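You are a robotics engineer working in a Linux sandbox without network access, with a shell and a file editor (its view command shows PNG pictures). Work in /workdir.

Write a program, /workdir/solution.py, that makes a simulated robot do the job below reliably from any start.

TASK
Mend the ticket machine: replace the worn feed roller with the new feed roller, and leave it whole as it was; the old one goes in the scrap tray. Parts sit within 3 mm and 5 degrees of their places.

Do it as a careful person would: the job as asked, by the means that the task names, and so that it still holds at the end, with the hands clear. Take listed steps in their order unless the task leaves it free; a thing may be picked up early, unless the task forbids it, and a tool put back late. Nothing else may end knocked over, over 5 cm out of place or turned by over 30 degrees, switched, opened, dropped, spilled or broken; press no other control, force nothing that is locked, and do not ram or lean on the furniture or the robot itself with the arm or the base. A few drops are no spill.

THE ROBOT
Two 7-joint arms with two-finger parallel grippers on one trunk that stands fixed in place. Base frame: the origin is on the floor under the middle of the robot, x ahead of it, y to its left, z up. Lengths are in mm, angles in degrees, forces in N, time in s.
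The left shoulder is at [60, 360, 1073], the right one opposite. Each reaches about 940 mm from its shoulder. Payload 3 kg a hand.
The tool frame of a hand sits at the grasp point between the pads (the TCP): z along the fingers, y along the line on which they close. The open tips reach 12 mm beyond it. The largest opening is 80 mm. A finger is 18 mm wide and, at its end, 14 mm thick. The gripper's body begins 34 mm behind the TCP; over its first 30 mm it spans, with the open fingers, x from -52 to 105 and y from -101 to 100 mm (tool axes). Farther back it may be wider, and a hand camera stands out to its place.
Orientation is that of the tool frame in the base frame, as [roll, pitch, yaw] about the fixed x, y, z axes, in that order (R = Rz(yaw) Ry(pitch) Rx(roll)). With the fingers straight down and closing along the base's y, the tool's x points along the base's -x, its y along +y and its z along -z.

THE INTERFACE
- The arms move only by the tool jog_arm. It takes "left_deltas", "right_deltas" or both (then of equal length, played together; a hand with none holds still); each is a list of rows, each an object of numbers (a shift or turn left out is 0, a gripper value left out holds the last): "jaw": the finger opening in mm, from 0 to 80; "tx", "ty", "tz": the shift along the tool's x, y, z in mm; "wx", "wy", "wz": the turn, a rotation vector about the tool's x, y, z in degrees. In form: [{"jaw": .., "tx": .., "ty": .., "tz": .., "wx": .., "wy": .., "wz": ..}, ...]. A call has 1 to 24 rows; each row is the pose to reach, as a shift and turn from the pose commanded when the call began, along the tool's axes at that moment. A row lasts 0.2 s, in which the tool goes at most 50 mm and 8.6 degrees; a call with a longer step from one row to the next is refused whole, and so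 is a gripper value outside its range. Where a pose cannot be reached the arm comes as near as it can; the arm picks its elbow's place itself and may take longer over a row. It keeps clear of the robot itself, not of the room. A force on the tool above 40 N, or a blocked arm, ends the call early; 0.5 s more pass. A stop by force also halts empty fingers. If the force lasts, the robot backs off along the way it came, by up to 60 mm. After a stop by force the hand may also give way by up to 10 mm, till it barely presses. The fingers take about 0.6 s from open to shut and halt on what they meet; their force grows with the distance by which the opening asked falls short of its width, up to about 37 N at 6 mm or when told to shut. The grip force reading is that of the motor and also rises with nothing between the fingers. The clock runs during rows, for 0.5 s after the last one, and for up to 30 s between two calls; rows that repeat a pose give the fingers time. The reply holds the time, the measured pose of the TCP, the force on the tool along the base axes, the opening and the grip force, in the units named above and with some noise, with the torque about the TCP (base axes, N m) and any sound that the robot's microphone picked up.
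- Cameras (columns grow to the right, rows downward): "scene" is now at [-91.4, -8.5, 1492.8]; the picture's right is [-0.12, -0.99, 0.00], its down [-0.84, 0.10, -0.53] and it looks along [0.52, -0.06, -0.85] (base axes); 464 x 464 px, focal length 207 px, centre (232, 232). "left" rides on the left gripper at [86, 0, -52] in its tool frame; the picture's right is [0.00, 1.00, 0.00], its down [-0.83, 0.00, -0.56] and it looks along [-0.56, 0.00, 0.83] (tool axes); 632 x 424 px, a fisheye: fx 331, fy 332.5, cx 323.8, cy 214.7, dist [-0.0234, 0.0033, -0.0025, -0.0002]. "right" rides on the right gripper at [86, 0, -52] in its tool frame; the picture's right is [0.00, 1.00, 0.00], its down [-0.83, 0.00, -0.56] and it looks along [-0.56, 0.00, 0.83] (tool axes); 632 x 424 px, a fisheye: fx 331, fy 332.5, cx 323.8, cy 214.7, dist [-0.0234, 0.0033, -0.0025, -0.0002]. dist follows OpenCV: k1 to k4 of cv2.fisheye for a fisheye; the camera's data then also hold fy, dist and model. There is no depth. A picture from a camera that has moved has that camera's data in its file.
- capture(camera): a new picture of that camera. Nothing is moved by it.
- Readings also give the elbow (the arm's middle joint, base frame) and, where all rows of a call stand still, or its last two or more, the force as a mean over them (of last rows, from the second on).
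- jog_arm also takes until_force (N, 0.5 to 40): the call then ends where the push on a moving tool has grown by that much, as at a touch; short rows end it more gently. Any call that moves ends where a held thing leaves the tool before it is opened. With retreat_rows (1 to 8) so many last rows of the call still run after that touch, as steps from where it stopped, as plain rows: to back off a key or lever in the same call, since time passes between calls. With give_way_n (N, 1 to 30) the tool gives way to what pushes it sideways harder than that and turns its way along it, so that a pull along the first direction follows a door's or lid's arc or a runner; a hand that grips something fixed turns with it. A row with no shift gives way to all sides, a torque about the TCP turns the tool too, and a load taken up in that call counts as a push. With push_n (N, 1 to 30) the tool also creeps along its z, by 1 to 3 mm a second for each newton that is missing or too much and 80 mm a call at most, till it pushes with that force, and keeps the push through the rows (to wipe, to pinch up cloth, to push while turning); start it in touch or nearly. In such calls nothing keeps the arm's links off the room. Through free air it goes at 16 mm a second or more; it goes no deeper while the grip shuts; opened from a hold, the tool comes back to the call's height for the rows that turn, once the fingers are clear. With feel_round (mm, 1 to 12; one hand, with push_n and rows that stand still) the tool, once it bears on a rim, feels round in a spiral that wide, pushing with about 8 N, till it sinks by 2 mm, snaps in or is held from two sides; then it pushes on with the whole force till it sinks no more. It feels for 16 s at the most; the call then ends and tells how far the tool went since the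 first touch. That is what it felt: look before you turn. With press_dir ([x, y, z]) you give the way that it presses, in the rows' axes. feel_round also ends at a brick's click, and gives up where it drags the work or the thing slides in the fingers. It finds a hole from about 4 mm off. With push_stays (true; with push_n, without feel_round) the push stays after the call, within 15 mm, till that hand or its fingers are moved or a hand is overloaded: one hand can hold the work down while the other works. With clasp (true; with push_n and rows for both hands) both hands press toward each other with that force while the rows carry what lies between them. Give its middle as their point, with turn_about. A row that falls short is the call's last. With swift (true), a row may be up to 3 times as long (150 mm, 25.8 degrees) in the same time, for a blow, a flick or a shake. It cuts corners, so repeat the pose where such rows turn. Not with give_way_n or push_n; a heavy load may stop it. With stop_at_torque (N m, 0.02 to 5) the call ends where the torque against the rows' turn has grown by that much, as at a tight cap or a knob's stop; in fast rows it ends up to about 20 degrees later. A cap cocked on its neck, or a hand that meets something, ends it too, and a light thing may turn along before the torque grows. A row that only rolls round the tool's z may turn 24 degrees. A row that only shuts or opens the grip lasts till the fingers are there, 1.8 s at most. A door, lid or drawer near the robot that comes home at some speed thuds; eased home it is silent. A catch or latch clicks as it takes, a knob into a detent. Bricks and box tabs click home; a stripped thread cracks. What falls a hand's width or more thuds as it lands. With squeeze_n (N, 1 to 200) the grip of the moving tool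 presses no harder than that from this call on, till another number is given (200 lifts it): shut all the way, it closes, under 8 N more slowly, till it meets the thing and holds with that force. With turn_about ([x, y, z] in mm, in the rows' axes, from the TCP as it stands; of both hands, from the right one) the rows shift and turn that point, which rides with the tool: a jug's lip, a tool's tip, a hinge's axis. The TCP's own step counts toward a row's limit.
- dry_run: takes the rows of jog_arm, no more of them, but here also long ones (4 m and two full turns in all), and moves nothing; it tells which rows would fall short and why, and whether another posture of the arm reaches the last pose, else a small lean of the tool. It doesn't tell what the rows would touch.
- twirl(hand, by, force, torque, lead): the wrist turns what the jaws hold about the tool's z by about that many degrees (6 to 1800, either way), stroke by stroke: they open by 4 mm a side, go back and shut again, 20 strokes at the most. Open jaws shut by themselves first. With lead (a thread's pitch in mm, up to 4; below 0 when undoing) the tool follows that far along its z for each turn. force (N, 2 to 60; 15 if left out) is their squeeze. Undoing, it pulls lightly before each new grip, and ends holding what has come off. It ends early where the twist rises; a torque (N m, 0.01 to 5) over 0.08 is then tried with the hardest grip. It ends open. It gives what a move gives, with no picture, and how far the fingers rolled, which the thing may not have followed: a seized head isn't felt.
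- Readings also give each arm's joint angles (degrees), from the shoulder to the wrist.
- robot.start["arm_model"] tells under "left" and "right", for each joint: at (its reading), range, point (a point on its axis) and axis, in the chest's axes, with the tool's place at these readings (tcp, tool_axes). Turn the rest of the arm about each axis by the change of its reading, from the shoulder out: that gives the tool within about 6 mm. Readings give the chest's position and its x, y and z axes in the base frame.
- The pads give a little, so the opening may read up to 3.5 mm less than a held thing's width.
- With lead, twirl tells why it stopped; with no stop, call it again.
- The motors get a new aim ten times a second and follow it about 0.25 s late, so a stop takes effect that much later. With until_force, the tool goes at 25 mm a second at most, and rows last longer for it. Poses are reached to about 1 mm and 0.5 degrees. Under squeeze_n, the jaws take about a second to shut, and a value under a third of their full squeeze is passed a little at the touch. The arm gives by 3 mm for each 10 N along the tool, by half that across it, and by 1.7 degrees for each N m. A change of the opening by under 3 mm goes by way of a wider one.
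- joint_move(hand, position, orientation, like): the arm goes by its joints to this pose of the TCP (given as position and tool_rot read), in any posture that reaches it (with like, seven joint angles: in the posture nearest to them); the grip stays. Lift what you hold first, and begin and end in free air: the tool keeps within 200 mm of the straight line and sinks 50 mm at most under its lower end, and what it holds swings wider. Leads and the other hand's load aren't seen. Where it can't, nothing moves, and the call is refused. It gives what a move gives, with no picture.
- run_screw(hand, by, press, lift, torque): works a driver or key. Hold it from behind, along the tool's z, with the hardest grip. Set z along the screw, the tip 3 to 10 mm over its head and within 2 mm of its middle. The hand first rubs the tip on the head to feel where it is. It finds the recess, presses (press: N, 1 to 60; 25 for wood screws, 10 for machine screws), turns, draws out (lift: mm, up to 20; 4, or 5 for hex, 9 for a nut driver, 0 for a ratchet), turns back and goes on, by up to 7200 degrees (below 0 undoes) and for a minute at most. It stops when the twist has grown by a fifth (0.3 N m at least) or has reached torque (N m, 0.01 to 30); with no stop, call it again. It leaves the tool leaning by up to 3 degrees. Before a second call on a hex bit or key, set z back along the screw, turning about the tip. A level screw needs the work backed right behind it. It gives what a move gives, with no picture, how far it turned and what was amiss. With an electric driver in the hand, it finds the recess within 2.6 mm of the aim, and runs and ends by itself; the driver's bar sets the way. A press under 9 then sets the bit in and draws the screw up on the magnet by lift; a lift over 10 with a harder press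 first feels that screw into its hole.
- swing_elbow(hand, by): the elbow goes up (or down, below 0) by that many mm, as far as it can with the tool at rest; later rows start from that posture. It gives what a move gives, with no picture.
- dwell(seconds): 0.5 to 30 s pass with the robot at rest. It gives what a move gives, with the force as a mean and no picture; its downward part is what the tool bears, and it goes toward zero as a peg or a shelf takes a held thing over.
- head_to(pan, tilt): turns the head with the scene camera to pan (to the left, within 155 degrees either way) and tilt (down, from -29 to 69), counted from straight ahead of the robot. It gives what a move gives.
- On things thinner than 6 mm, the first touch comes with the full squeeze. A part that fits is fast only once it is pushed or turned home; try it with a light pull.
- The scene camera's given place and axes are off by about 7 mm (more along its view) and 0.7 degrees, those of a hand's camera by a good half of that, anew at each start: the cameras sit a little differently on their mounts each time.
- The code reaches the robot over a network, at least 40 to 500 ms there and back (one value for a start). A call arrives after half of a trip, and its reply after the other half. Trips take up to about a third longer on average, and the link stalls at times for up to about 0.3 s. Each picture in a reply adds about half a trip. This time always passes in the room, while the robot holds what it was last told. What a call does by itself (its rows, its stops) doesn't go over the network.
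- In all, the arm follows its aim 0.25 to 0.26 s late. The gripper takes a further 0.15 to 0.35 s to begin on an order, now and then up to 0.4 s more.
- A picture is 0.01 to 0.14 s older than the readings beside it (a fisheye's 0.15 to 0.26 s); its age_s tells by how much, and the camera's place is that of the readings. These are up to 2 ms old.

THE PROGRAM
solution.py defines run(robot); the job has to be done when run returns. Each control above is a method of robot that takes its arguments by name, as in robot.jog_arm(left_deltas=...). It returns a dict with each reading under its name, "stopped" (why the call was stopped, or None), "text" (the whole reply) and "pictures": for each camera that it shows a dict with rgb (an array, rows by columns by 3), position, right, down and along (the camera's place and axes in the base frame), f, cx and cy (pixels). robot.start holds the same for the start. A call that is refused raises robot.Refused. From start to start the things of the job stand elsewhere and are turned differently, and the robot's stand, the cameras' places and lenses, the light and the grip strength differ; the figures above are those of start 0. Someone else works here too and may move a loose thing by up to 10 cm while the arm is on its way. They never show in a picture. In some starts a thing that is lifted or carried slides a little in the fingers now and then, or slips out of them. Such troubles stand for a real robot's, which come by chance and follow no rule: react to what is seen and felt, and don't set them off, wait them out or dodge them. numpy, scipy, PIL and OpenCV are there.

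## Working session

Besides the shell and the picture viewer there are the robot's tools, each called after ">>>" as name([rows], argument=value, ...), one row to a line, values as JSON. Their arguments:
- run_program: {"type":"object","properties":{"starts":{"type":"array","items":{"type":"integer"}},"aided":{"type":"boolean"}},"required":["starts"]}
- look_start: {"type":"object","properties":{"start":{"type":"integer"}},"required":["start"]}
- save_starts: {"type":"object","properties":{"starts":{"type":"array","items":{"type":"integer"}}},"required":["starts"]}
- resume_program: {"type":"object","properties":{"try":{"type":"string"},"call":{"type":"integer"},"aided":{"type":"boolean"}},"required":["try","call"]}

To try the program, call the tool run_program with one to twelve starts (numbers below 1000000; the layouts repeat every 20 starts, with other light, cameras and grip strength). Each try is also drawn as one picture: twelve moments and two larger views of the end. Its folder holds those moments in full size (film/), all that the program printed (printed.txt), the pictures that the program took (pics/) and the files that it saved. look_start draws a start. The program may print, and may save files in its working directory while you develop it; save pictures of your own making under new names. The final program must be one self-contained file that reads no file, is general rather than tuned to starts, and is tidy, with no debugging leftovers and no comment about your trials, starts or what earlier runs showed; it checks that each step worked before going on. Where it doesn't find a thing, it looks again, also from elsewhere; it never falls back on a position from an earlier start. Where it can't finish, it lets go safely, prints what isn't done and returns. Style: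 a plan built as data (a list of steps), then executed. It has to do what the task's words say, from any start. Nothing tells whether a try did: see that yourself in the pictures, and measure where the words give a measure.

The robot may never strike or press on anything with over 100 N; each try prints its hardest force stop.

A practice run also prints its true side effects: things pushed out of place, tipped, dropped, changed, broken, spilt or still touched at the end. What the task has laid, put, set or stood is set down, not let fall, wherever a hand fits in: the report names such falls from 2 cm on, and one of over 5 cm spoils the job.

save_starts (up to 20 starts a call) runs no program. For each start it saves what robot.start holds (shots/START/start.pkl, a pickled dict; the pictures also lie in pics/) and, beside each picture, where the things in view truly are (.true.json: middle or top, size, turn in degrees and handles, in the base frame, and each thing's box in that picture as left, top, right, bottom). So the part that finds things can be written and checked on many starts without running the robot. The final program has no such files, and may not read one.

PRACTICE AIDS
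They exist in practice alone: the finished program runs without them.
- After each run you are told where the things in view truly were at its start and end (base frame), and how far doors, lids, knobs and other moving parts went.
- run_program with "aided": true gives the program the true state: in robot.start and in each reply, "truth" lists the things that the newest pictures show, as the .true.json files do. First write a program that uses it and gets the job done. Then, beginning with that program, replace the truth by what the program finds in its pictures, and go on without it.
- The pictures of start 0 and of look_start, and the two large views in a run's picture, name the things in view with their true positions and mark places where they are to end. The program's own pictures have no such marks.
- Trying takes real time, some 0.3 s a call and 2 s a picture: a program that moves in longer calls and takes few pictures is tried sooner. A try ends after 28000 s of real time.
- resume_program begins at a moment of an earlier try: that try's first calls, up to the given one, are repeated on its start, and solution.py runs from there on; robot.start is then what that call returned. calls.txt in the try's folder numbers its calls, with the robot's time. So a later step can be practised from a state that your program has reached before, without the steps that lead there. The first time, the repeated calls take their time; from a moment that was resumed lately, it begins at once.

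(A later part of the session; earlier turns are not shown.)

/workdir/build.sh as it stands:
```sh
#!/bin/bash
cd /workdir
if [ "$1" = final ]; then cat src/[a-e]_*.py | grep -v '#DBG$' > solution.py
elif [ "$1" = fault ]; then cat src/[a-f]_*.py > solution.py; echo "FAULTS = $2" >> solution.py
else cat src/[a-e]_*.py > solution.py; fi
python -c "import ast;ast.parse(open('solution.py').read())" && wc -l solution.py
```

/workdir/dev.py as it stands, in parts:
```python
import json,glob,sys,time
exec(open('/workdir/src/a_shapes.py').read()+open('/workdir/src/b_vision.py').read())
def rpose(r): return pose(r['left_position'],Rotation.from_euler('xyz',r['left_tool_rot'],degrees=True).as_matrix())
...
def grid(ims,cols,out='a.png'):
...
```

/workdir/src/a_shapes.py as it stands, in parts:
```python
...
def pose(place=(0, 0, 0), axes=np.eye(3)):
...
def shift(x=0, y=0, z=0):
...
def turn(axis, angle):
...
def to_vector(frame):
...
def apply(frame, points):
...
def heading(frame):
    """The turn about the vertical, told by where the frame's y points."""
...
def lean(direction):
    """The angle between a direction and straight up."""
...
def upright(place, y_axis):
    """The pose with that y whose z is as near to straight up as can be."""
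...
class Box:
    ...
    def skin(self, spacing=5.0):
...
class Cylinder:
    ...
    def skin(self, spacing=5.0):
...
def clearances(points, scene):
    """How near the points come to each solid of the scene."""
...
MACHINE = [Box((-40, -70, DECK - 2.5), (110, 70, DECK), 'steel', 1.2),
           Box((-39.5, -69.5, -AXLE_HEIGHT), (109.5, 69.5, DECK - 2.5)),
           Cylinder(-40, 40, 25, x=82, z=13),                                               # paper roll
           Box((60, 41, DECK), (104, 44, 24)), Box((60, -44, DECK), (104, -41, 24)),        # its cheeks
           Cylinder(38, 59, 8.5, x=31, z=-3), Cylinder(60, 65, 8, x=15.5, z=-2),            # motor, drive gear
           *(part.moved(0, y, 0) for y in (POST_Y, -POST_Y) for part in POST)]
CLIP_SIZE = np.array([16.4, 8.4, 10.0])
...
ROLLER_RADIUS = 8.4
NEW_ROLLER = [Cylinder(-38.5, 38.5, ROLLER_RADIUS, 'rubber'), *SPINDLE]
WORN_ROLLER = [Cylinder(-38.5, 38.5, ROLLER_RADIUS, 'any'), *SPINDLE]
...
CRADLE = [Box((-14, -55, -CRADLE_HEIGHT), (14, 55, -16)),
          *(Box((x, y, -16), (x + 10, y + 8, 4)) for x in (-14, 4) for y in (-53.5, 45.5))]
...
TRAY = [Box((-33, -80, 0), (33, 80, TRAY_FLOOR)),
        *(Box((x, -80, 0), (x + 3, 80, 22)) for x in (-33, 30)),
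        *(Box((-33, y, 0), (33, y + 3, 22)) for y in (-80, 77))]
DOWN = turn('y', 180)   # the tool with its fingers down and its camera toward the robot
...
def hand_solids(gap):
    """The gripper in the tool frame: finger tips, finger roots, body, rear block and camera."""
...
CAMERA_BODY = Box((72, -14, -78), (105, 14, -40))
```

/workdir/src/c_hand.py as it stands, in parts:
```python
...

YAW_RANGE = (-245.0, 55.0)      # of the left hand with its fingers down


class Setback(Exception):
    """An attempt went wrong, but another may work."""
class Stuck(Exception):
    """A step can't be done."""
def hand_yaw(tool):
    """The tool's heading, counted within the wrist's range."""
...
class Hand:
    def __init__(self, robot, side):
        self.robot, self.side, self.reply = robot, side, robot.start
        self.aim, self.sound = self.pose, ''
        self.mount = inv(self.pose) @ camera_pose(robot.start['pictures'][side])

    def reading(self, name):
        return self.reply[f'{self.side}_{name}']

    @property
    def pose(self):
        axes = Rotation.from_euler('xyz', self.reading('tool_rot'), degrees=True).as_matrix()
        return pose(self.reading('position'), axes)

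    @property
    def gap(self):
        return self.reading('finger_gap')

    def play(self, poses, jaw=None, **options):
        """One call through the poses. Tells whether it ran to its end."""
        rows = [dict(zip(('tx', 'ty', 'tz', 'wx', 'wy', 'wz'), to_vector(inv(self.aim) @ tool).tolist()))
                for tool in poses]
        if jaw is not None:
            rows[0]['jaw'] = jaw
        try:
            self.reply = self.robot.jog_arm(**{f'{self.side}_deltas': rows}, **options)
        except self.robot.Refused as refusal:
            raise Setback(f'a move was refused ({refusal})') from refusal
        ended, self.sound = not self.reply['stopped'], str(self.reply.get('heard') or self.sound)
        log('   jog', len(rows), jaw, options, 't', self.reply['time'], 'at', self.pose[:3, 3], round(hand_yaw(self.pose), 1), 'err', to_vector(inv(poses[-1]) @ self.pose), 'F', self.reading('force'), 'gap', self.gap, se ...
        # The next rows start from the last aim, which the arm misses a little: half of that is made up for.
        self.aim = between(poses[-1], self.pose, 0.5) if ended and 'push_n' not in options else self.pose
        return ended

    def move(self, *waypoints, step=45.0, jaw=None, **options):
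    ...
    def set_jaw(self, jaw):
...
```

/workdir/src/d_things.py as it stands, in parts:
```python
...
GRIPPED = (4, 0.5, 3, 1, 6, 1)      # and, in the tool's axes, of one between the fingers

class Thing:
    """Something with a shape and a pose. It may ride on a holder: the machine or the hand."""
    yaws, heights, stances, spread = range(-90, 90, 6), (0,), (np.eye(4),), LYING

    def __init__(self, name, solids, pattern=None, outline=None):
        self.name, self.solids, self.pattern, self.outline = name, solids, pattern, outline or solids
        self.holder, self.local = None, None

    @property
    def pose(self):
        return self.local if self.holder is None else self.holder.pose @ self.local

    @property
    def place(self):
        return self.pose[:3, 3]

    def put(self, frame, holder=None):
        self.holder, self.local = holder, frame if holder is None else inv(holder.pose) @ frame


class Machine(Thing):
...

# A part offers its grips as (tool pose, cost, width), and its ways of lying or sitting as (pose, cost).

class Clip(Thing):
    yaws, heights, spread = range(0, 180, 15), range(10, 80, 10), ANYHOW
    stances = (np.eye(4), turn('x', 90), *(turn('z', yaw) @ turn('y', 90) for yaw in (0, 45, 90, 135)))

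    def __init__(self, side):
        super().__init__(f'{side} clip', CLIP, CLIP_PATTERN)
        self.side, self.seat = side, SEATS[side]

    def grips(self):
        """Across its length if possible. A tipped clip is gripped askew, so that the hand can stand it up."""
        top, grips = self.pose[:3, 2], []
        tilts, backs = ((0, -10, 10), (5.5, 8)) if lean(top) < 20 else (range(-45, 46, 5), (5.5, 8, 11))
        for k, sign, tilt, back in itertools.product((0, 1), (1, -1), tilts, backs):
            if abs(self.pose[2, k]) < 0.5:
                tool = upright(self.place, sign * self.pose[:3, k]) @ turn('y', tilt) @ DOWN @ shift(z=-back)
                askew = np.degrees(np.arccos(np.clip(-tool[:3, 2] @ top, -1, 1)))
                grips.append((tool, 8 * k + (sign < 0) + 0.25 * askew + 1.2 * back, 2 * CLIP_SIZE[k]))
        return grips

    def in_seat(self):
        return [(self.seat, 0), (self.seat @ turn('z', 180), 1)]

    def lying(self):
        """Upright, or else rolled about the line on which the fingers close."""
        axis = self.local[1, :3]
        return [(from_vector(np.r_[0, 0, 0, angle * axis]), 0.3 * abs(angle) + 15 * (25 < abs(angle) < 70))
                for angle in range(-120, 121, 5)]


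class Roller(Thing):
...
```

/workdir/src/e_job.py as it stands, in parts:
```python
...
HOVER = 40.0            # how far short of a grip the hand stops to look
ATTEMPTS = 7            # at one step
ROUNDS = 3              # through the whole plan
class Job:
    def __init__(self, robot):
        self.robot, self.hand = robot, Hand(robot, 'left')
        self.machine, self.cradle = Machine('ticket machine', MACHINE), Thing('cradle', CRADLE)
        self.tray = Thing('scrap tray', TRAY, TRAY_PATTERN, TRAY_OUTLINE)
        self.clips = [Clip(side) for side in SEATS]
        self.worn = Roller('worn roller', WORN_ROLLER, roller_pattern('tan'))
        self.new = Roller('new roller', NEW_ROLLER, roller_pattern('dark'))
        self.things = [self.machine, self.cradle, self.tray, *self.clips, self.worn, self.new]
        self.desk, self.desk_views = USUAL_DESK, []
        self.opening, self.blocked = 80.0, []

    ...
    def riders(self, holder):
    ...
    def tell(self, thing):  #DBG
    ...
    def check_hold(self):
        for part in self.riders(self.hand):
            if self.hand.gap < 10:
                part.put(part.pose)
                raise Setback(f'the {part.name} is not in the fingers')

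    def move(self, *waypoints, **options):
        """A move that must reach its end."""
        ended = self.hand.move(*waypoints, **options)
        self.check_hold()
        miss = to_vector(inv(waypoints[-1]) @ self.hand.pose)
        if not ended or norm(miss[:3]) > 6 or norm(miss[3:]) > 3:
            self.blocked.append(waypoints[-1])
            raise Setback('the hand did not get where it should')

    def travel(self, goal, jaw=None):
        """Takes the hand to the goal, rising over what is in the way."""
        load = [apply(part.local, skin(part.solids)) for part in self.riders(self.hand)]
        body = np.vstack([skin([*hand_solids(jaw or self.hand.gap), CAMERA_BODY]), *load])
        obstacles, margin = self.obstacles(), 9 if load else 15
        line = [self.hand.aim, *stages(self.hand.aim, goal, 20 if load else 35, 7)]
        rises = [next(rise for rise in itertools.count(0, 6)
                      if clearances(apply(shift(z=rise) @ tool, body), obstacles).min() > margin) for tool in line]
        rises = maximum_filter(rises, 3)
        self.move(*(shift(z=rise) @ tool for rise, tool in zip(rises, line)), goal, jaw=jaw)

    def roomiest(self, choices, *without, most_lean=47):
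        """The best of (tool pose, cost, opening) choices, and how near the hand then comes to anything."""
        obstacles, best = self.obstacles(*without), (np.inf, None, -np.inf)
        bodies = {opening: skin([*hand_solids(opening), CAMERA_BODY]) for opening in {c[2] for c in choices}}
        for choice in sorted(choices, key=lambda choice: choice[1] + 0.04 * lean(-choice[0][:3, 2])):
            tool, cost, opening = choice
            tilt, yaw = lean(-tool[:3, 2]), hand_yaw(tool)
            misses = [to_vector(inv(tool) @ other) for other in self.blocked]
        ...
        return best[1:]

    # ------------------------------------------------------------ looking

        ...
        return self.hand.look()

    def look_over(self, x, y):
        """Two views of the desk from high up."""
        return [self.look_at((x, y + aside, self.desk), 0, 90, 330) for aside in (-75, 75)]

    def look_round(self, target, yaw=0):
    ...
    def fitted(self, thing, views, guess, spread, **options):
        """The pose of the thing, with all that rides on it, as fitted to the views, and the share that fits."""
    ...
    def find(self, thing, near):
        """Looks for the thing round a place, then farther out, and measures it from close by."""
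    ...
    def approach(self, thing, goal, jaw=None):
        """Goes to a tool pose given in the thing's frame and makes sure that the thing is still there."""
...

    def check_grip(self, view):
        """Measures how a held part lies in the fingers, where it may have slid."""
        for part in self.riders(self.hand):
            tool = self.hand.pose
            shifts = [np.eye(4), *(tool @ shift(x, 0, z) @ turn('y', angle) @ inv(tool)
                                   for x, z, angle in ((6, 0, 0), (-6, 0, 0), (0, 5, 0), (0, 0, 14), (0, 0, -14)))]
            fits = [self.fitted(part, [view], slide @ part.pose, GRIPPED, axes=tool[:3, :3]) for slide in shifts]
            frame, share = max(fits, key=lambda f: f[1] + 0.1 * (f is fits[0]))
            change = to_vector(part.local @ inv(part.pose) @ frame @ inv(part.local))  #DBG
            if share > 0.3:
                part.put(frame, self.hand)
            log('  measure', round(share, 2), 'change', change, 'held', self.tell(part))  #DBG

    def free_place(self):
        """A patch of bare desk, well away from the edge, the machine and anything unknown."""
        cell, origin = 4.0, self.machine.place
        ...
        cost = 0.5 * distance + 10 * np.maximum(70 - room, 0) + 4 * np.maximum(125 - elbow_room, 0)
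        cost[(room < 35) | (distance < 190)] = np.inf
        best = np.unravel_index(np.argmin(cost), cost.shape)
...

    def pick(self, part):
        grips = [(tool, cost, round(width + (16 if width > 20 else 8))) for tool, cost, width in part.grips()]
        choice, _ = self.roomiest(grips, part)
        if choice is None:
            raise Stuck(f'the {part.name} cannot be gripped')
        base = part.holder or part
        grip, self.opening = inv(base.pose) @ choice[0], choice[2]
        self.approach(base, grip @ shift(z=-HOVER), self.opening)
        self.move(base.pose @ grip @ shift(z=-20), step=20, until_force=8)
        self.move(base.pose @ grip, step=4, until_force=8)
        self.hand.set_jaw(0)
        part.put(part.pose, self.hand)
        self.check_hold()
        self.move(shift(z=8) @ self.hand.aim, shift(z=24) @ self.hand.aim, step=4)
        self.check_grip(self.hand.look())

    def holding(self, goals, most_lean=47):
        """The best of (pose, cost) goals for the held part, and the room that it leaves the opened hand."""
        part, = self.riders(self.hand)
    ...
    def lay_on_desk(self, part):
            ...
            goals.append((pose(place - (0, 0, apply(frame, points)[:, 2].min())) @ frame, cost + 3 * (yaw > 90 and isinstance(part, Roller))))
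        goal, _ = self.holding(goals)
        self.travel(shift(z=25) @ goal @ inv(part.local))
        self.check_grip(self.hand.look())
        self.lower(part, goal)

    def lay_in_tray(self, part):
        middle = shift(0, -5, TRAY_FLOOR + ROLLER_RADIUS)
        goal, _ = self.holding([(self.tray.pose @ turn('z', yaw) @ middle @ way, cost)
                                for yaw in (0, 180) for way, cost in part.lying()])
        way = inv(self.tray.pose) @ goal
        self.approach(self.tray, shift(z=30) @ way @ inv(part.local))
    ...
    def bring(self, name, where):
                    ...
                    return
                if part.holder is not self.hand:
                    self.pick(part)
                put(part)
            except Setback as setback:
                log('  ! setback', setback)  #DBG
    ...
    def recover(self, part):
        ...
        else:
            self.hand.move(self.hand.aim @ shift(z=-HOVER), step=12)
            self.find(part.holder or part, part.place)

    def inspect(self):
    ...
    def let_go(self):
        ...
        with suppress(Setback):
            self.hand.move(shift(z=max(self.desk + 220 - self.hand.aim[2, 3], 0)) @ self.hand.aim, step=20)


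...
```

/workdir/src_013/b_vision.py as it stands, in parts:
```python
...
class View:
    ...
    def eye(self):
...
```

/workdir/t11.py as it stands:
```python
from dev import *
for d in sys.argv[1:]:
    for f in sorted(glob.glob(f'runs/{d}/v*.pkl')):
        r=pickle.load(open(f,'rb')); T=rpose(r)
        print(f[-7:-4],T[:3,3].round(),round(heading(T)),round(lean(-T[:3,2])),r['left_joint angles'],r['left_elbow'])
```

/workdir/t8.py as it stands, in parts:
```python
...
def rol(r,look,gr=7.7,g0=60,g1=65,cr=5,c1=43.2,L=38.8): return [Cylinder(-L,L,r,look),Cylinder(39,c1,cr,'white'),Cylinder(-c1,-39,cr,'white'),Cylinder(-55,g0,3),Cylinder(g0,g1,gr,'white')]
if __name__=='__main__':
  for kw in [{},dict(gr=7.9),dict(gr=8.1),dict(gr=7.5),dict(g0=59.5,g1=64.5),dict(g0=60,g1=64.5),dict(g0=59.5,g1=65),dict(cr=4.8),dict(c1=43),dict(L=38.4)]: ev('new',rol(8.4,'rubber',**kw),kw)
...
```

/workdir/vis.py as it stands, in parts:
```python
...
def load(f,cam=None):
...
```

```bash
cd /workdir && python - <<'EOF'
from dev import *
R=[]
for f in glob.glob('runs/01[0-5]_*/v*.pkl'):
    r=pickle.load(open(f,'rb')); T=rpose(r); J=r['left_joint angles']
    if J[3]>162: R.append((J[3],f[5:],T[:3,3].round(),round(heading(T)),round(lean(-T[:3,2])),round(norm(T[:2,3]-(60,360))),J))
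for r in sorted(R,key=lambda r:-r[0])[:22]: print(*r)
EOF
python t11.py 010_start3 | cut -c1-100
```

```text
173.4 011_start12/v27.pkl [360. 327. 837.] -92 0 302 [16.2, -7.4, -11.7, 173.4, -5.1, 13.9, -82.7]
173.2 011_start12/v08.pkl [359. 329. 823.] -92 1 301 [18.7, -3.5, -13.7, 173.2, -2.0, 10.3, -85.1]
173.1 011_start12/v29.pkl [359. 328. 821.] -92 0 301 [18.5, -2.7, -13.2, 173.1, -1.7, 9.6, -84.7]
171.7 011_start12/v28.pkl [359. 327. 796.] -92 0 301 [17.2, 4.7, -7.0, 171.7, 14.0, 3.7, -95.4]
171.2 010_start3/v22.pkl [325. 269. 835.] -86 1 280 [137.5, 28.9, -97.0, 171.2, 66.8, 30.9, -110.7]
170.1 013_start13/v10.pkl [423. 298. 921.] 0 14 368 [0.4, -18.8, 11.6, 170.1, 2.9, 14.6, 9.4]
170.0 010_start3/v24.pkl [328. 267. 820.] -86 1 284 [128.2, 22.4, -88.4, 170.0, 66.8, 23.9, -111.5]
169.4 010_start3/v12.pkl [327. 269. 822.] -86 0 282 [129.5, 33.2, -87.5, 169.4, 76.8, 34.2, -117.4]
168.4 015_start3/v12.pkl [375. 259. 836.] -90 1 331 [8.4, -3.1, 10.3, 168.4, 5.5, 14.7, -76.3]
168.2 011_start17/v27.pkl [304. 135. 834.] -88 1 332 [19.7, -2.8, 24.7, 168.2, 7.0, 14.2, -50.2]
168.2 015_start3/v11.pkl [375. 260. 821.] -90 1 330 [8.8, 0.7, 9.3, 168.2, 3.3, 10.7, -74.8]
168.1 011_start17/v08.pkl [304. 137. 820.] -87 0 330 [25.7, 0.9, 16.5, 168.1, -0.8, 10.9, -44.2]
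167.7 011_start17/v29.pkl [304. 135. 820.] -87 0 332 [18.8, 1.2, 23.4, 167.7, -1.5, 11.2, -43.7]
167.3 011_start19/v22.pkl [356. 198. 836.] -102 0 337 [10.8, -2.5, 18.8, 167.3, 3.0, 15.1, -75.1]
167.3 010_start3/v23.pkl [327. 268. 796.] -86 1 282 [110.4, 22.3, -69.1, 167.3, 76.7, 20.8, -119.4]
167.2 014_start23/v21.pkl [382. 258. 835.] -90 0 338 [11.6, -2.0, 6.2, 167.2, 0.4, 14.6, -72.1]
167.2 014_start23/v11.pkl [381. 258. 822.] -90 1 337 [13.2, 1.0, 4.7, 167.2, 2.3, 11.2, -74.1]
167.1 014_start23/v12.pkl [383. 258. 836.] -90 0 339 [13.5, -2.2, 4.3, 167.1, 1.1, 14.8, -72.9]
166.9 011_start19/v24.pkl [355. 199. 819.] -102 0 336 [8.9, 1.7, 18.8, 166.9, -3.3, 11.6, -70.7]
166.7 011_start19/v12.pkl [356. 198. 821.] -102 0 338 [15.5, 1.5, 12.7, 166.7, -1.6, 11.9, -71.9]
166.6 014_start23/v22.pkl [383. 261. 817.] -90 0 338 [9.7, 2.3, 7.0, 166.6, -1.2, 11.3, -71.8]
166.4 011_start17/v28.pkl [304. 136. 796.] -87 0 331 [23.2, 7.7, 14.8, 166.4, -16.3, 6.4, -33.4]
v00 [ 390.   46. 1028.] 0 34 [20.3, 3.6, 15.3, 119.7, 18.4, 85.7, 29.8] [148.6, 306.3, 1383.0]
v01 [407. 195. 988.] 0 34 [12.4, -2.2, 7.6, 132.2, 11.1, 82.6, 15.1] [128.1, 334.3, 1393.0]
v02 [386. -61. 933.] 6 34 [26.5, 20.6, 18.8, 113.3, 20.6, 70.5, 40.2] [215.6, 255.8, 1340.5]
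v03 [294. -70. 930.] 6 16 [42.7, 1.7, 21.0, 141.4, -28.5, 34.5, 92.7] [103.4, 280.3, 1387.6]
v04 [345. -48. 942.] -84 4 [36.2, 4.2, 19.4, 133.7, -4.5, 46.2, -25.1] [124.3, 279.1, 1380.5]
v05 [339. -18. 892.] -86 0 [34.5, 5.1, 18.7, 143.1, -3.2, 32.0, -30.2] [133.1, 276.4, 1379.8]
v06 [339. -18. 851.] -87 0 [35.1, 11.4, 17.4, 143.2, -7.9, 26.1, -27.5] [158.9, 257.3, 1368.3]
v07 [339. -17. 875.] -87 0 [34.3, 7.6, 18.6, 143.4, -5.0, 29.6, -29.6] [145.0, 270.9, 1375.0]
v08 [405. 254. 819.] -87 1 [12.8, 4.3, 4.4, 162.8, 2.0, 12.9, -71.3] [160.5, 330.8, 1382.6]
v09 [ 345. -117.  892.] -86 0 [37.4, 17.6, 21.6, 125.9, -10.0, 38.0, -20.2] [175.8, 234.9, 1350.8]
v10 [ 346. -117.  852.] -86 0 [38.8, 22.6, 19.6, 125.9, -13.6, 33.3, -17.3] [191.3, 213.7, 1334.4]
v11 [ 346. -117.  875.] -86 0 [37.9, 19.7, 20.9, 126.0, -11.8, 36.0, -18.6] [182.2, 224.9, 1344.8]
v12 [327. 269. 822.] -86 0 [129.5, 33.2, -87.5, 169.4, 76.8, 34.2, -117.4] [10.1, 170.2, 1336.2]
v13 [342. -65. 877.] -86 3 [133.5, 47.1, -75.8, 131.8, 60.1, 51.3, -68.3] [-51.4, 130.8, 1271.9]
v14 [343. -69. 836.] -86 3 [128.5, 49.8, -68.7, 130.2, 65.0, 48.3, -70.9] [-42.8, 104.4, 1253.9]
v15 [343. -69. 861.] -86 3 [131.0, 47.7, -72.4, 130.8, 61.5, 49.8, -69.2] [-46.6, 121.0, 1270.1]
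v16 [351. 161. 822.] -12 0 [131.2, 49.0, -80.0, 156.7, 79.1, 49.5, -29.4] [-42.2, 119.8, 1267.0]
v17 [368.  54. 844.] 0 9 [130.3, 47.2, -79.1, 146.2, 81.5, 51.4, -11.7] [-31.9, 120.3, 1277.7]
v18 [366.  55. 805.] 0 9 [124.8, 49.5, -71.0, 144.9, 88.5, 49.6, -15.7] [-21.8, 103.4, 1254.9]
v19 [366.  54. 828.] 0 9 [128.1, 47.4, -75.6, 146.0, 84.1, 50.0, -13.2] [-30.1, 117.3, 1274.6]
v20 [342. -66. 868.] -86 3 [131.3, 45.3, -72.8, 131.5, 58.3, 49.0, -67.3] [-40.3, 126.2, 1277.5]
v21 [343. -66. 872.] -86 3 [131.7, 45.3, -73.6, 131.4, 58.1, 49.6, -67.2] [-41.5, 126.9, 1279.5]
v22 [325. 269. 835.] -86 1 [137.5, 28.9, -97.0, 171.2, 66.8, 30.9, -110.7] [11.8, 201.9, 1354.5]
v23 [327. 268. 796.] -86 1 [110.4, 22.3, -69.1, 167.3, 76.7, 20.8, -119.4] [79.1, 192.0, 1356.0]
v24 [328. 267. 820.] -86 1 [128.2, 22.4, -88.4, 170.0, 66.8, 23.9, -111.5] [51.7, 210.5, 1366.4]
v25 [ 345. -118.  882.] -86 0 [124.7, 43.8, -68.4, 122.1, 53.8, 53.3, -61.9] [-13.1, 117.8, 1281.6]
v26 [ 345. -118.  886.] -86 0 [124.9, 42.7, -68.4, 122.4, 52.1, 52.6, -61.1] [-10.3, 120.7, 1287.4]
v27 [406. 253. 836.] -86 0 [110.4, 24.7, -81.0, 158.3, 56.9, 30.1, -108.4] [86.5, 197.2, 1356.2]
v28 [407. 254. 795.] -86 1 [92.8, 28.1, -61.3, 155.0, 68.5, 26.9, -117.4] [124.1, 171.9, 1333.9]
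v29 [407. 254. 819.] -86 1 [101.3, 24.4, -71.3, 157.2, 60.2, 27.5, -111.4] [105.7, 194.5, 1349.0]
v30 [342. -16. 882.] -86 1 [133.9, 33.3, -77.4, 140.0, 51.6, 43.9, -68.6] [-11.8, 167.2, 1327.0]
v31 [339. -17. 885.] -85 1 [134.9, 31.8, -78.1, 140.6, 50.6, 43.1, -67.3] [-13.1, 175.0, 1329.5]
v32 [406.  44. 990.] 0 34 [106.7, 40.7, -83.8, 115.6, 47.1, 101.0, 3.3] [75.3, 134.9, 1309.4]
```

```bash
cd /workdir && python - <<'EOF'
def sub(f,a,b):
    s=open(f).read(); assert s.count(a)==1,(f,a,s.count(a)); open(f,'w').write(s.replace(a,b))
def block(f,a,b,new):
    s=open(f).read(); i=s.index(a); j=s.index(b,i) if b else len(s); open(f,'w').write(s[:i]+new+s[j:])
A,B,C,D,E=('src/'+n for n in ('a_shapes.py','b_vision.py','c_hand.py','d_things.py','e_job.py'))
# hand
sub(C,"YAW_RANGE = (-245.0, 55.0)      # of the left hand with its fingers down\n","""YAW_RANGE = (-245.0, 55.0)      # of the left hand with its fingers down
SHOULDER = (60.0, 360.0)        # of the left arm
""")
sub(C,"""        ended, self.sound = not self.reply['stopped'], str(self.reply.get('heard') or self.sound)
""","""        ended, self.sound = not self.reply['stopped'] and self.is_at(poses[-1]), str(self.reply.get('heard') or self.sound)
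""")
sub(C,"""    def play(self""","""    @property
    def is_twisted(self):
        return abs(self.reading('joint angles')[2]) > 45

    def is_at(self, tool):
        miss = to_vector(inv(tool) @ self.pose)
        return norm(miss[:3]) < 5 and norm(miss[3:]) < 3

    def untwist(self):
        \"\"\"Brings the elbow back to a posture like the first. The hand must be in free air.\"\"\"
        with suppress(self.robot.Refused):
            self.reply = self.robot.joint_move(
                hand=self.side, position=self.reading('position'), orientation=self.reading('tool_rot'),
                like=self.robot.start[f'{self.side}_joint angles'])
        self.aim = self.pose
        log('  ! untwist', self.reading('joint angles'))  #DBG

    def play(self""")
# things
block(D,"# A part offers","class Clip","""# A part offers its grips as (tool pose, cost, opening, width), and its ways of lying or sitting as (pose, cost).

""")
sub(D,"""                grips.append((tool, 8 * k + (sign < 0) + 0.25 * askew + 1.2 * back, 2 * CLIP_SIZE[k]))
""","""                cost, width = 8 * k + (sign < 0) + 0.25 * askew + 1.2 * back, 2 * CLIP_SIZE[k]
                grips += [(tool, cost + extra, width + play, width) for play, extra in ((16, 0), (8, 4), (5, 8))]
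""")
block(D,'''    def grips(self):
        """Round the rubber''',None,'''    def grips(self):
        """Round the rubber, if possible with the camera over the gear. In a tight spot an end will do."""
        frame, grips = upright(self.place, self.pose[:3, 1]), []
        holds = [(along, 0.04 * abs(along), 2 * ROLLER_RADIUS) for along in (0, 8, 16, 24, 33, -12, -24, -33)]
        holds += [(62, 9, 15), (-54, 9, 6)]
        slants = [(0, 5, 0), (0, 8, 4), *((pitch, 8, 9) for pitch in (-35, -20, 20, 35))]
        for (along, cost, width), (pitch, back, extra), roll, yaw in itertools.product(
                holds, slants, (0, -3, 3, -6, 6, -9, 9, -12, 12, -16, 16, -21, 21), (-90, 90)):
            tool = frame @ shift(y=along) @ turn('y', roll) @ turn('x', pitch) @ turn('z', yaw) @ DOWN @ shift(z=-back)
            cost += extra + 6 * (yaw > 0)
            grips += [(tool, cost, width + 8, width), (tool, cost + 5, width + 5, width)]
        return grips

    def in_seat(self):
        return [(turn('y', roll), 0) for roll in range(0, 360, 3)]

    def lying(self):
        """Level, or else with one end down if it hangs in the fingers."""
        return [(turn('x', slope) @ way, abs(slope)) for slope in (0, -25, 25, -50, 50) for way, _ in self.in_seat()]
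''')
# job
sub(E,"self.opening, self.blocked = 80.0, []","self.opening, self.width, self.blocked = 80.0, 0.0, []")
sub(E,"if self.hand.gap < 10:","if self.hand.gap < 0.4 * self.width:")
block(E,'''        ended = self.hand.move(*waypoints, **options)''','''    def travel(''','''        self.hand.move(*waypoints, **options)
        self.check_hold()
        if not self.hand.is_at(waypoints[-1]):
            self.blocked.append(waypoints[-1])
            raise Setback('the hand did not get where it should')

    def rise(self):
        self.hand.move(shift(z=max(self.desk + 230 - self.hand.aim[2, 3], 0)) @ self.hand.aim, step=20)

    def ease_arm(self):
        if self.hand.is_twisted:
            self.rise()
            self.hand.untwist()
            self.check_hold()

''')
block(E,"    def roomiest(","    # ------------------------------------------------------------ looking",'''    def wariness(self, tool):
        """A cost for a tool pose that is like one where the hand was blocked."""
        return sum(14 / (1 + (norm(tool[:3, 3] - other[:3, 3]) / 15) ** 2 + (norm(tool[:3, 2] - other[:3, 2]) / 0.15) ** 2
                         + (norm(np.cross(tool[:3, 1], other[:3, 1])) / 0.4) ** 2) for other in self.blocked)

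    def roomiest(self, choices, *without, most_lean=47):
        """The best of (tool pose, cost, opening, ...) choices, and how near the hand then comes to anything."""
        obstacles, best = self.obstacles(*without), (np.inf, None, -np.inf)
        bodies = {opening: skin([*hand_solids(opening), CAMERA_BODY]) for opening in {c[2] for c in choices}}
        rated = [(choice[1] + 0.04 * tilt + 0.004 * abs(yaw + 80) + self.wariness(choice[0]), choice)
                 for choice in choices for tilt, yaw in [(lean(-choice[0][:3, 2]), hand_yaw(choice[0]))]
                 if tilt < most_lean and YAW_RANGE[0] < yaw < YAW_RANGE[1]]
        for cost, choice in sorted(rated, key=lambda pair: pair[0]):
            if cost < best[0]:
                room = clearances(apply(choice[0], bodies[choice[2]]), obstacles)
                cost += np.sum(np.maximum(5 - room, 0) ** 2 / 8 + 12 * np.maximum(1 - room, 0))
                best = min(best, (cost, choice, room.min()), key=lambda entry: entry[0])
        log('  roomiest', round(best[0], 1), round(best[2], 1), best[1] and (round(lean(-best[1][0][:3, 2])), round(hand_yaw(best[1][0])), best[1][1:]))  #DBG
        return best[1:]

''')
block(E,"    def check_grip(","    def free_place(",'''    def check_grip(self, view):
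        """Measures how a held part lies in the fingers, where it may have slid or swung."""
        for part in self.riders(self.hand):
            tool, fits = self.hand.pose, []
            for slides in (SLIDES, SWINGS):
                fits += [self.fitted(part, [view], tool @ slide @ part.local, GRIPPED, axes=tool[:3, :3]) for slide in slides]
                frame, share = max(fits, key=lambda f: f[1] + 0.1 * (f is fits[0]))
                if share > 0.6:
                    break
            change = to_vector(part.local @ inv(part.pose) @ frame @ inv(part.local))  #DBG
            if share > 0.4:
                part.put(frame, self.hand)
            log('  measure', round(share, 2), 'change', change, 'held', self.tell(part))  #DBG

''')
sub(D,"""

class Thing:""","""
# Ways in which a part may have moved in the fingers
SLIDES = (np.eye(4), shift(x=6), shift(x=-6), shift(z=5), turn('y', 14), turn('y', -14))
SWINGS = tuple(turn('y', side * angle) for angle in (28, 42, 56, 70, 84) for side in (1, -1))


class Thing:""")
sub(E,"""        cost[(room < 35)""","""        cost += 3 * np.maximum(350 - norm(grid[..., :2] - SHOULDER, axis=-1), 0)
        cost += sum(np.maximum(100 - norm(grid[..., :2] - tool[:2, 3], axis=-1), 0) for tool in self.blocked)
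        cost[(room < 35)""")
block(E,"    def pick(","        self.move(shift(z=8) @ self.hand.aim",'''    def pick(self, part):
        choice, _ = self.roomiest(part.grips(), part)
        if choice is None:
            raise Stuck(f'the {part.name} cannot be gripped')
        tool, _, self.opening, self.width = choice
        base = part.holder or part
        grip = inv(base.pose) @ tool
        self.approach(base, grip @ shift(z=-HOVER), self.opening)
        self.move(base.pose @ grip @ shift(z=-20), step=20, until_force=8)
        self.move(base.pose @ grip, step=4, until_force=8)
        self.hand.set_jaw(0)
        if abs(self.hand.gap - self.width) > 4:
            self.hand.set_jaw(self.opening)
            self.blocked.append(tool)
            part.put(part.pose)
            raise Setback(f'the fingers did not shut on the {part.name}')
        part.put(part.pose, self.hand)
''')
sub(E,"""        goal, _ = self.holding(goals)
""","""        goal, _ = self.holding(goals)
        if goal is None:
            raise Stuck(f'the {part.name} cannot be laid down')
""")
sub(E,"""        goal, _ = self.holding([(self.tray.pose @ turn('z', yaw) @ middle @ way, cost)
                                for yaw in (0, 180) for way, cost in part.lying()])
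""","""        goal, room = self.holding([(self.tray.pose @ turn('z', yaw) @ middle @ way, cost)
                                   for yaw in (0, 180) for way, cost in part.in_seat()])
        if room < -1.5:     # held the wrong way for this: it has to be gripped anew
            return self.lay_on_desk(part)
""")
sub(E,"""                if part.holder is not self.hand:
                    self.pick(part)
""","""                if part.holder is not self.hand:
                    self.ease_arm()
                    self.pick(part)
""")
sub(E,"""            self.hand.move(self.hand.aim @ shift(z=-HOVER), step=12)
            self.find(part.holder or part, part.place)
""","""            self.hand.move(self.hand.aim @ shift(z=-HOVER), step=12)
            self.find(part.holder or part, part.place)
""")
sub(E,"""        \"\"\"Two views of the desk from high up.\"\"\"
""","""        \"\"\"Two views of the desk from high up.\"\"\"
        self.ease_arm()
""")
sub(E,"""            self.hand.move(shift(z=max(self.desk + 220 - self.hand.aim[2, 3], 0)) @ self.hand.aim, step=20)
""","""            self.rise()
""")
sub(E,"ATTEMPTS = 7 ","ATTEMPTS = 9 ")
EOF
./build.sh && cat > t13.py <<'EOF'
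# offline: grips for dropped rollers
import time,sys
src=open('solution.py').read(); exec(src)
def log(*a): print(*a)
class R: pass
def mkjob(m,myaw,cr,tr,tyaw):
    j=Job.__new__(Job); j.hand=R(); j.machine,j.cradle=Machine('ticket machine',MACHINE),Thing('cradle',CRADLE); j.tray=Thing('scrap tray',TRAY)
    j.worn=Roller('worn roller',WORN_ROLLER); j.new=Roller('new roller',NEW_ROLLER); j.things=[j.machine,j.cradle,j.tray,j.worn,j.new]; j.desk=780; j.blocked=[]
    j.machine.put(shift(*m,831)@turn('z',myaw)@shift(-35)); j.new.put(shift(*cr,799)@turn('z',90)@shift(0,-5)); j.cradle.put(j.new.pose); j.tray.put(shift(*tr,780)@turn('z',tyaw)); return j
if __name__=='__main__':
  for a,w,yaw in [(((386,-154),-7,(412,-46),(389,52),-62),(341.2,-21.2),-61.4),(((462,-110),3,(462,4),(483,109),-96),(481,50.5),68),(((378,-65),4,(362,53),(346,162),-101),(325,22),78.7)]:
    j=mkjob(*a); j.worn.put(shift(*w,788.5)@turn('z',yaw)@shift(0,-5)); t=time.time()
    for k in range(3):
        c,room=j.roomiest(j.worn.grips(),j.worn); print('   ',apply(inv(j.worn.pose),c[0][:3,3]),round(time.time()-t,1)); j.blocked.append(c[0])
EOF
python t13.py
```

```text
1164 solution.py
  roomiest 12.5 1.3 (0, -151, (9, 14, 6))
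    [  0. -54.   5.] 18.0
  roomiest 23.7 1.7 (20, -151, (18, 14, 6))
    [  0.   -56.74   7.52] 64.3
  roomiest 26.6 0.9 (9, -151, (13, 14, 6))
    [ -1.25 -54.     7.9 ] 114.5
  roomiest 8.9 1.6 (3, -22, (4.48, 24.8, 16.8))
    [  0.42 -12.     7.99] 7.1
  roomiest 17.9 1.0 (3, -22, (4.96, 24.8, 16.8))
    [  0.42 -24.     7.99] 34.6
  roomiest 29.3 1.0 (6, -22, (4.48, 24.8, 16.8))
    [  0.84 -12.     7.96] 85.2
  roomiest 10.8 1.5 (0, -11, (9, 23, 15))
    [ 0. 62.  5.] 10.9
  roomiest 22.6 1.7 (20, -11, (18, 23, 15))
    [-0.   64.74  7.52] 53.5
  roomiest 25.5 1.9 (6, -11, (13, 23, 15))
    [-0.84 62.    7.96] 101.6
```

```bash
cd /workdir && python - <<'EOF'
def sub(f,a,b):
    s=open(f).read(); assert s.count(a)==1,(f,a,s.count(a)); open(f,'w').write(s.replace(a,b))
A,B,C,D,E=('src/'+n for n in ('a_shapes.py','b_vision.py','c_hand.py','d_things.py','e_job.py'))
sub(E,"""            if cost < best[0]:
                room = clearances(apply(choice[0], bodies[choice[2]]), obstacles)
                cost += np.sum(np.maximum(5 - room, 0) ** 2 / 8 + 12 * np.maximum(1 - room, 0))
                best = min(best, (cost, choice, room.min()), key=lambda entry: entry[0])
""","""            if cost >= best[0]:
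                break
            body = apply(choice[0], bodies[choice[2]])
            for points in (body[np.argmin(body[:, 2]), None], body[::13], body):    # a few often rule it out
                room = clearances(points, obstacles)
                total = cost + np.sum(np.maximum(5 - room, 0) ** 2 / 8 + 12 * np.maximum(1 - room, 0))
                if total >= best[0]:
                    break
            else:
                best = total, choice, room.min()
""")
sub(E,"for points in (body[np.argmin(body[:, 2]), None], body[::13], body):    # a few often rule it out","for points in (body[::13], body):       # a few points often rule it out")
EOF
./build.sh && python t13.py
```

```text
1170 solution.py
  roomiest 12.5 1.3 (0, -151, (9, 14, 6))
    [  0. -54.   5.] 4.8
  roomiest 23.7 1.7 (20, -151, (18, 14, 6))
    [  0.   -56.74   7.52] 16.6
  roomiest 26.6 0.9 (9, -151, (13, 14, 6))
    [ -1.25 -54.     7.9 ] 29.8
  roomiest 8.9 1.6 (3, -22, (4.48, 24.8, 16.8))
    [  0.42 -12.     7.99] 2.0
  roomiest 17.9 1.0 (3, -22, (4.96, 24.8, 16.8))
    [  0.42 -24.     7.99] 9.6
  roomiest 29.3 1.0 (6, -22, (4.48, 24.8, 16.8))
    [  0.84 -12.     7.96] 25.1
  roomiest 10.8 1.5 (0, -11, (9, 23, 15))
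    [ 0. 62.  5.] 3.8
  roomiest 22.6 1.7 (20, -11, (18, 23, 15))
    [-0.   64.74  7.52] 15.1
  roomiest 25.5 1.9 (6, -11, (13, 23, 15))
    [-0.84 62.    7.96] 28.3
```

```bash
cd /workdir && ./build.sh fault "[[('drop','worn roller',1,(0.2,0.8))],[('drop','new roller',1,(0.0,0.8))]]"
```

```text
1211 solution.py
```

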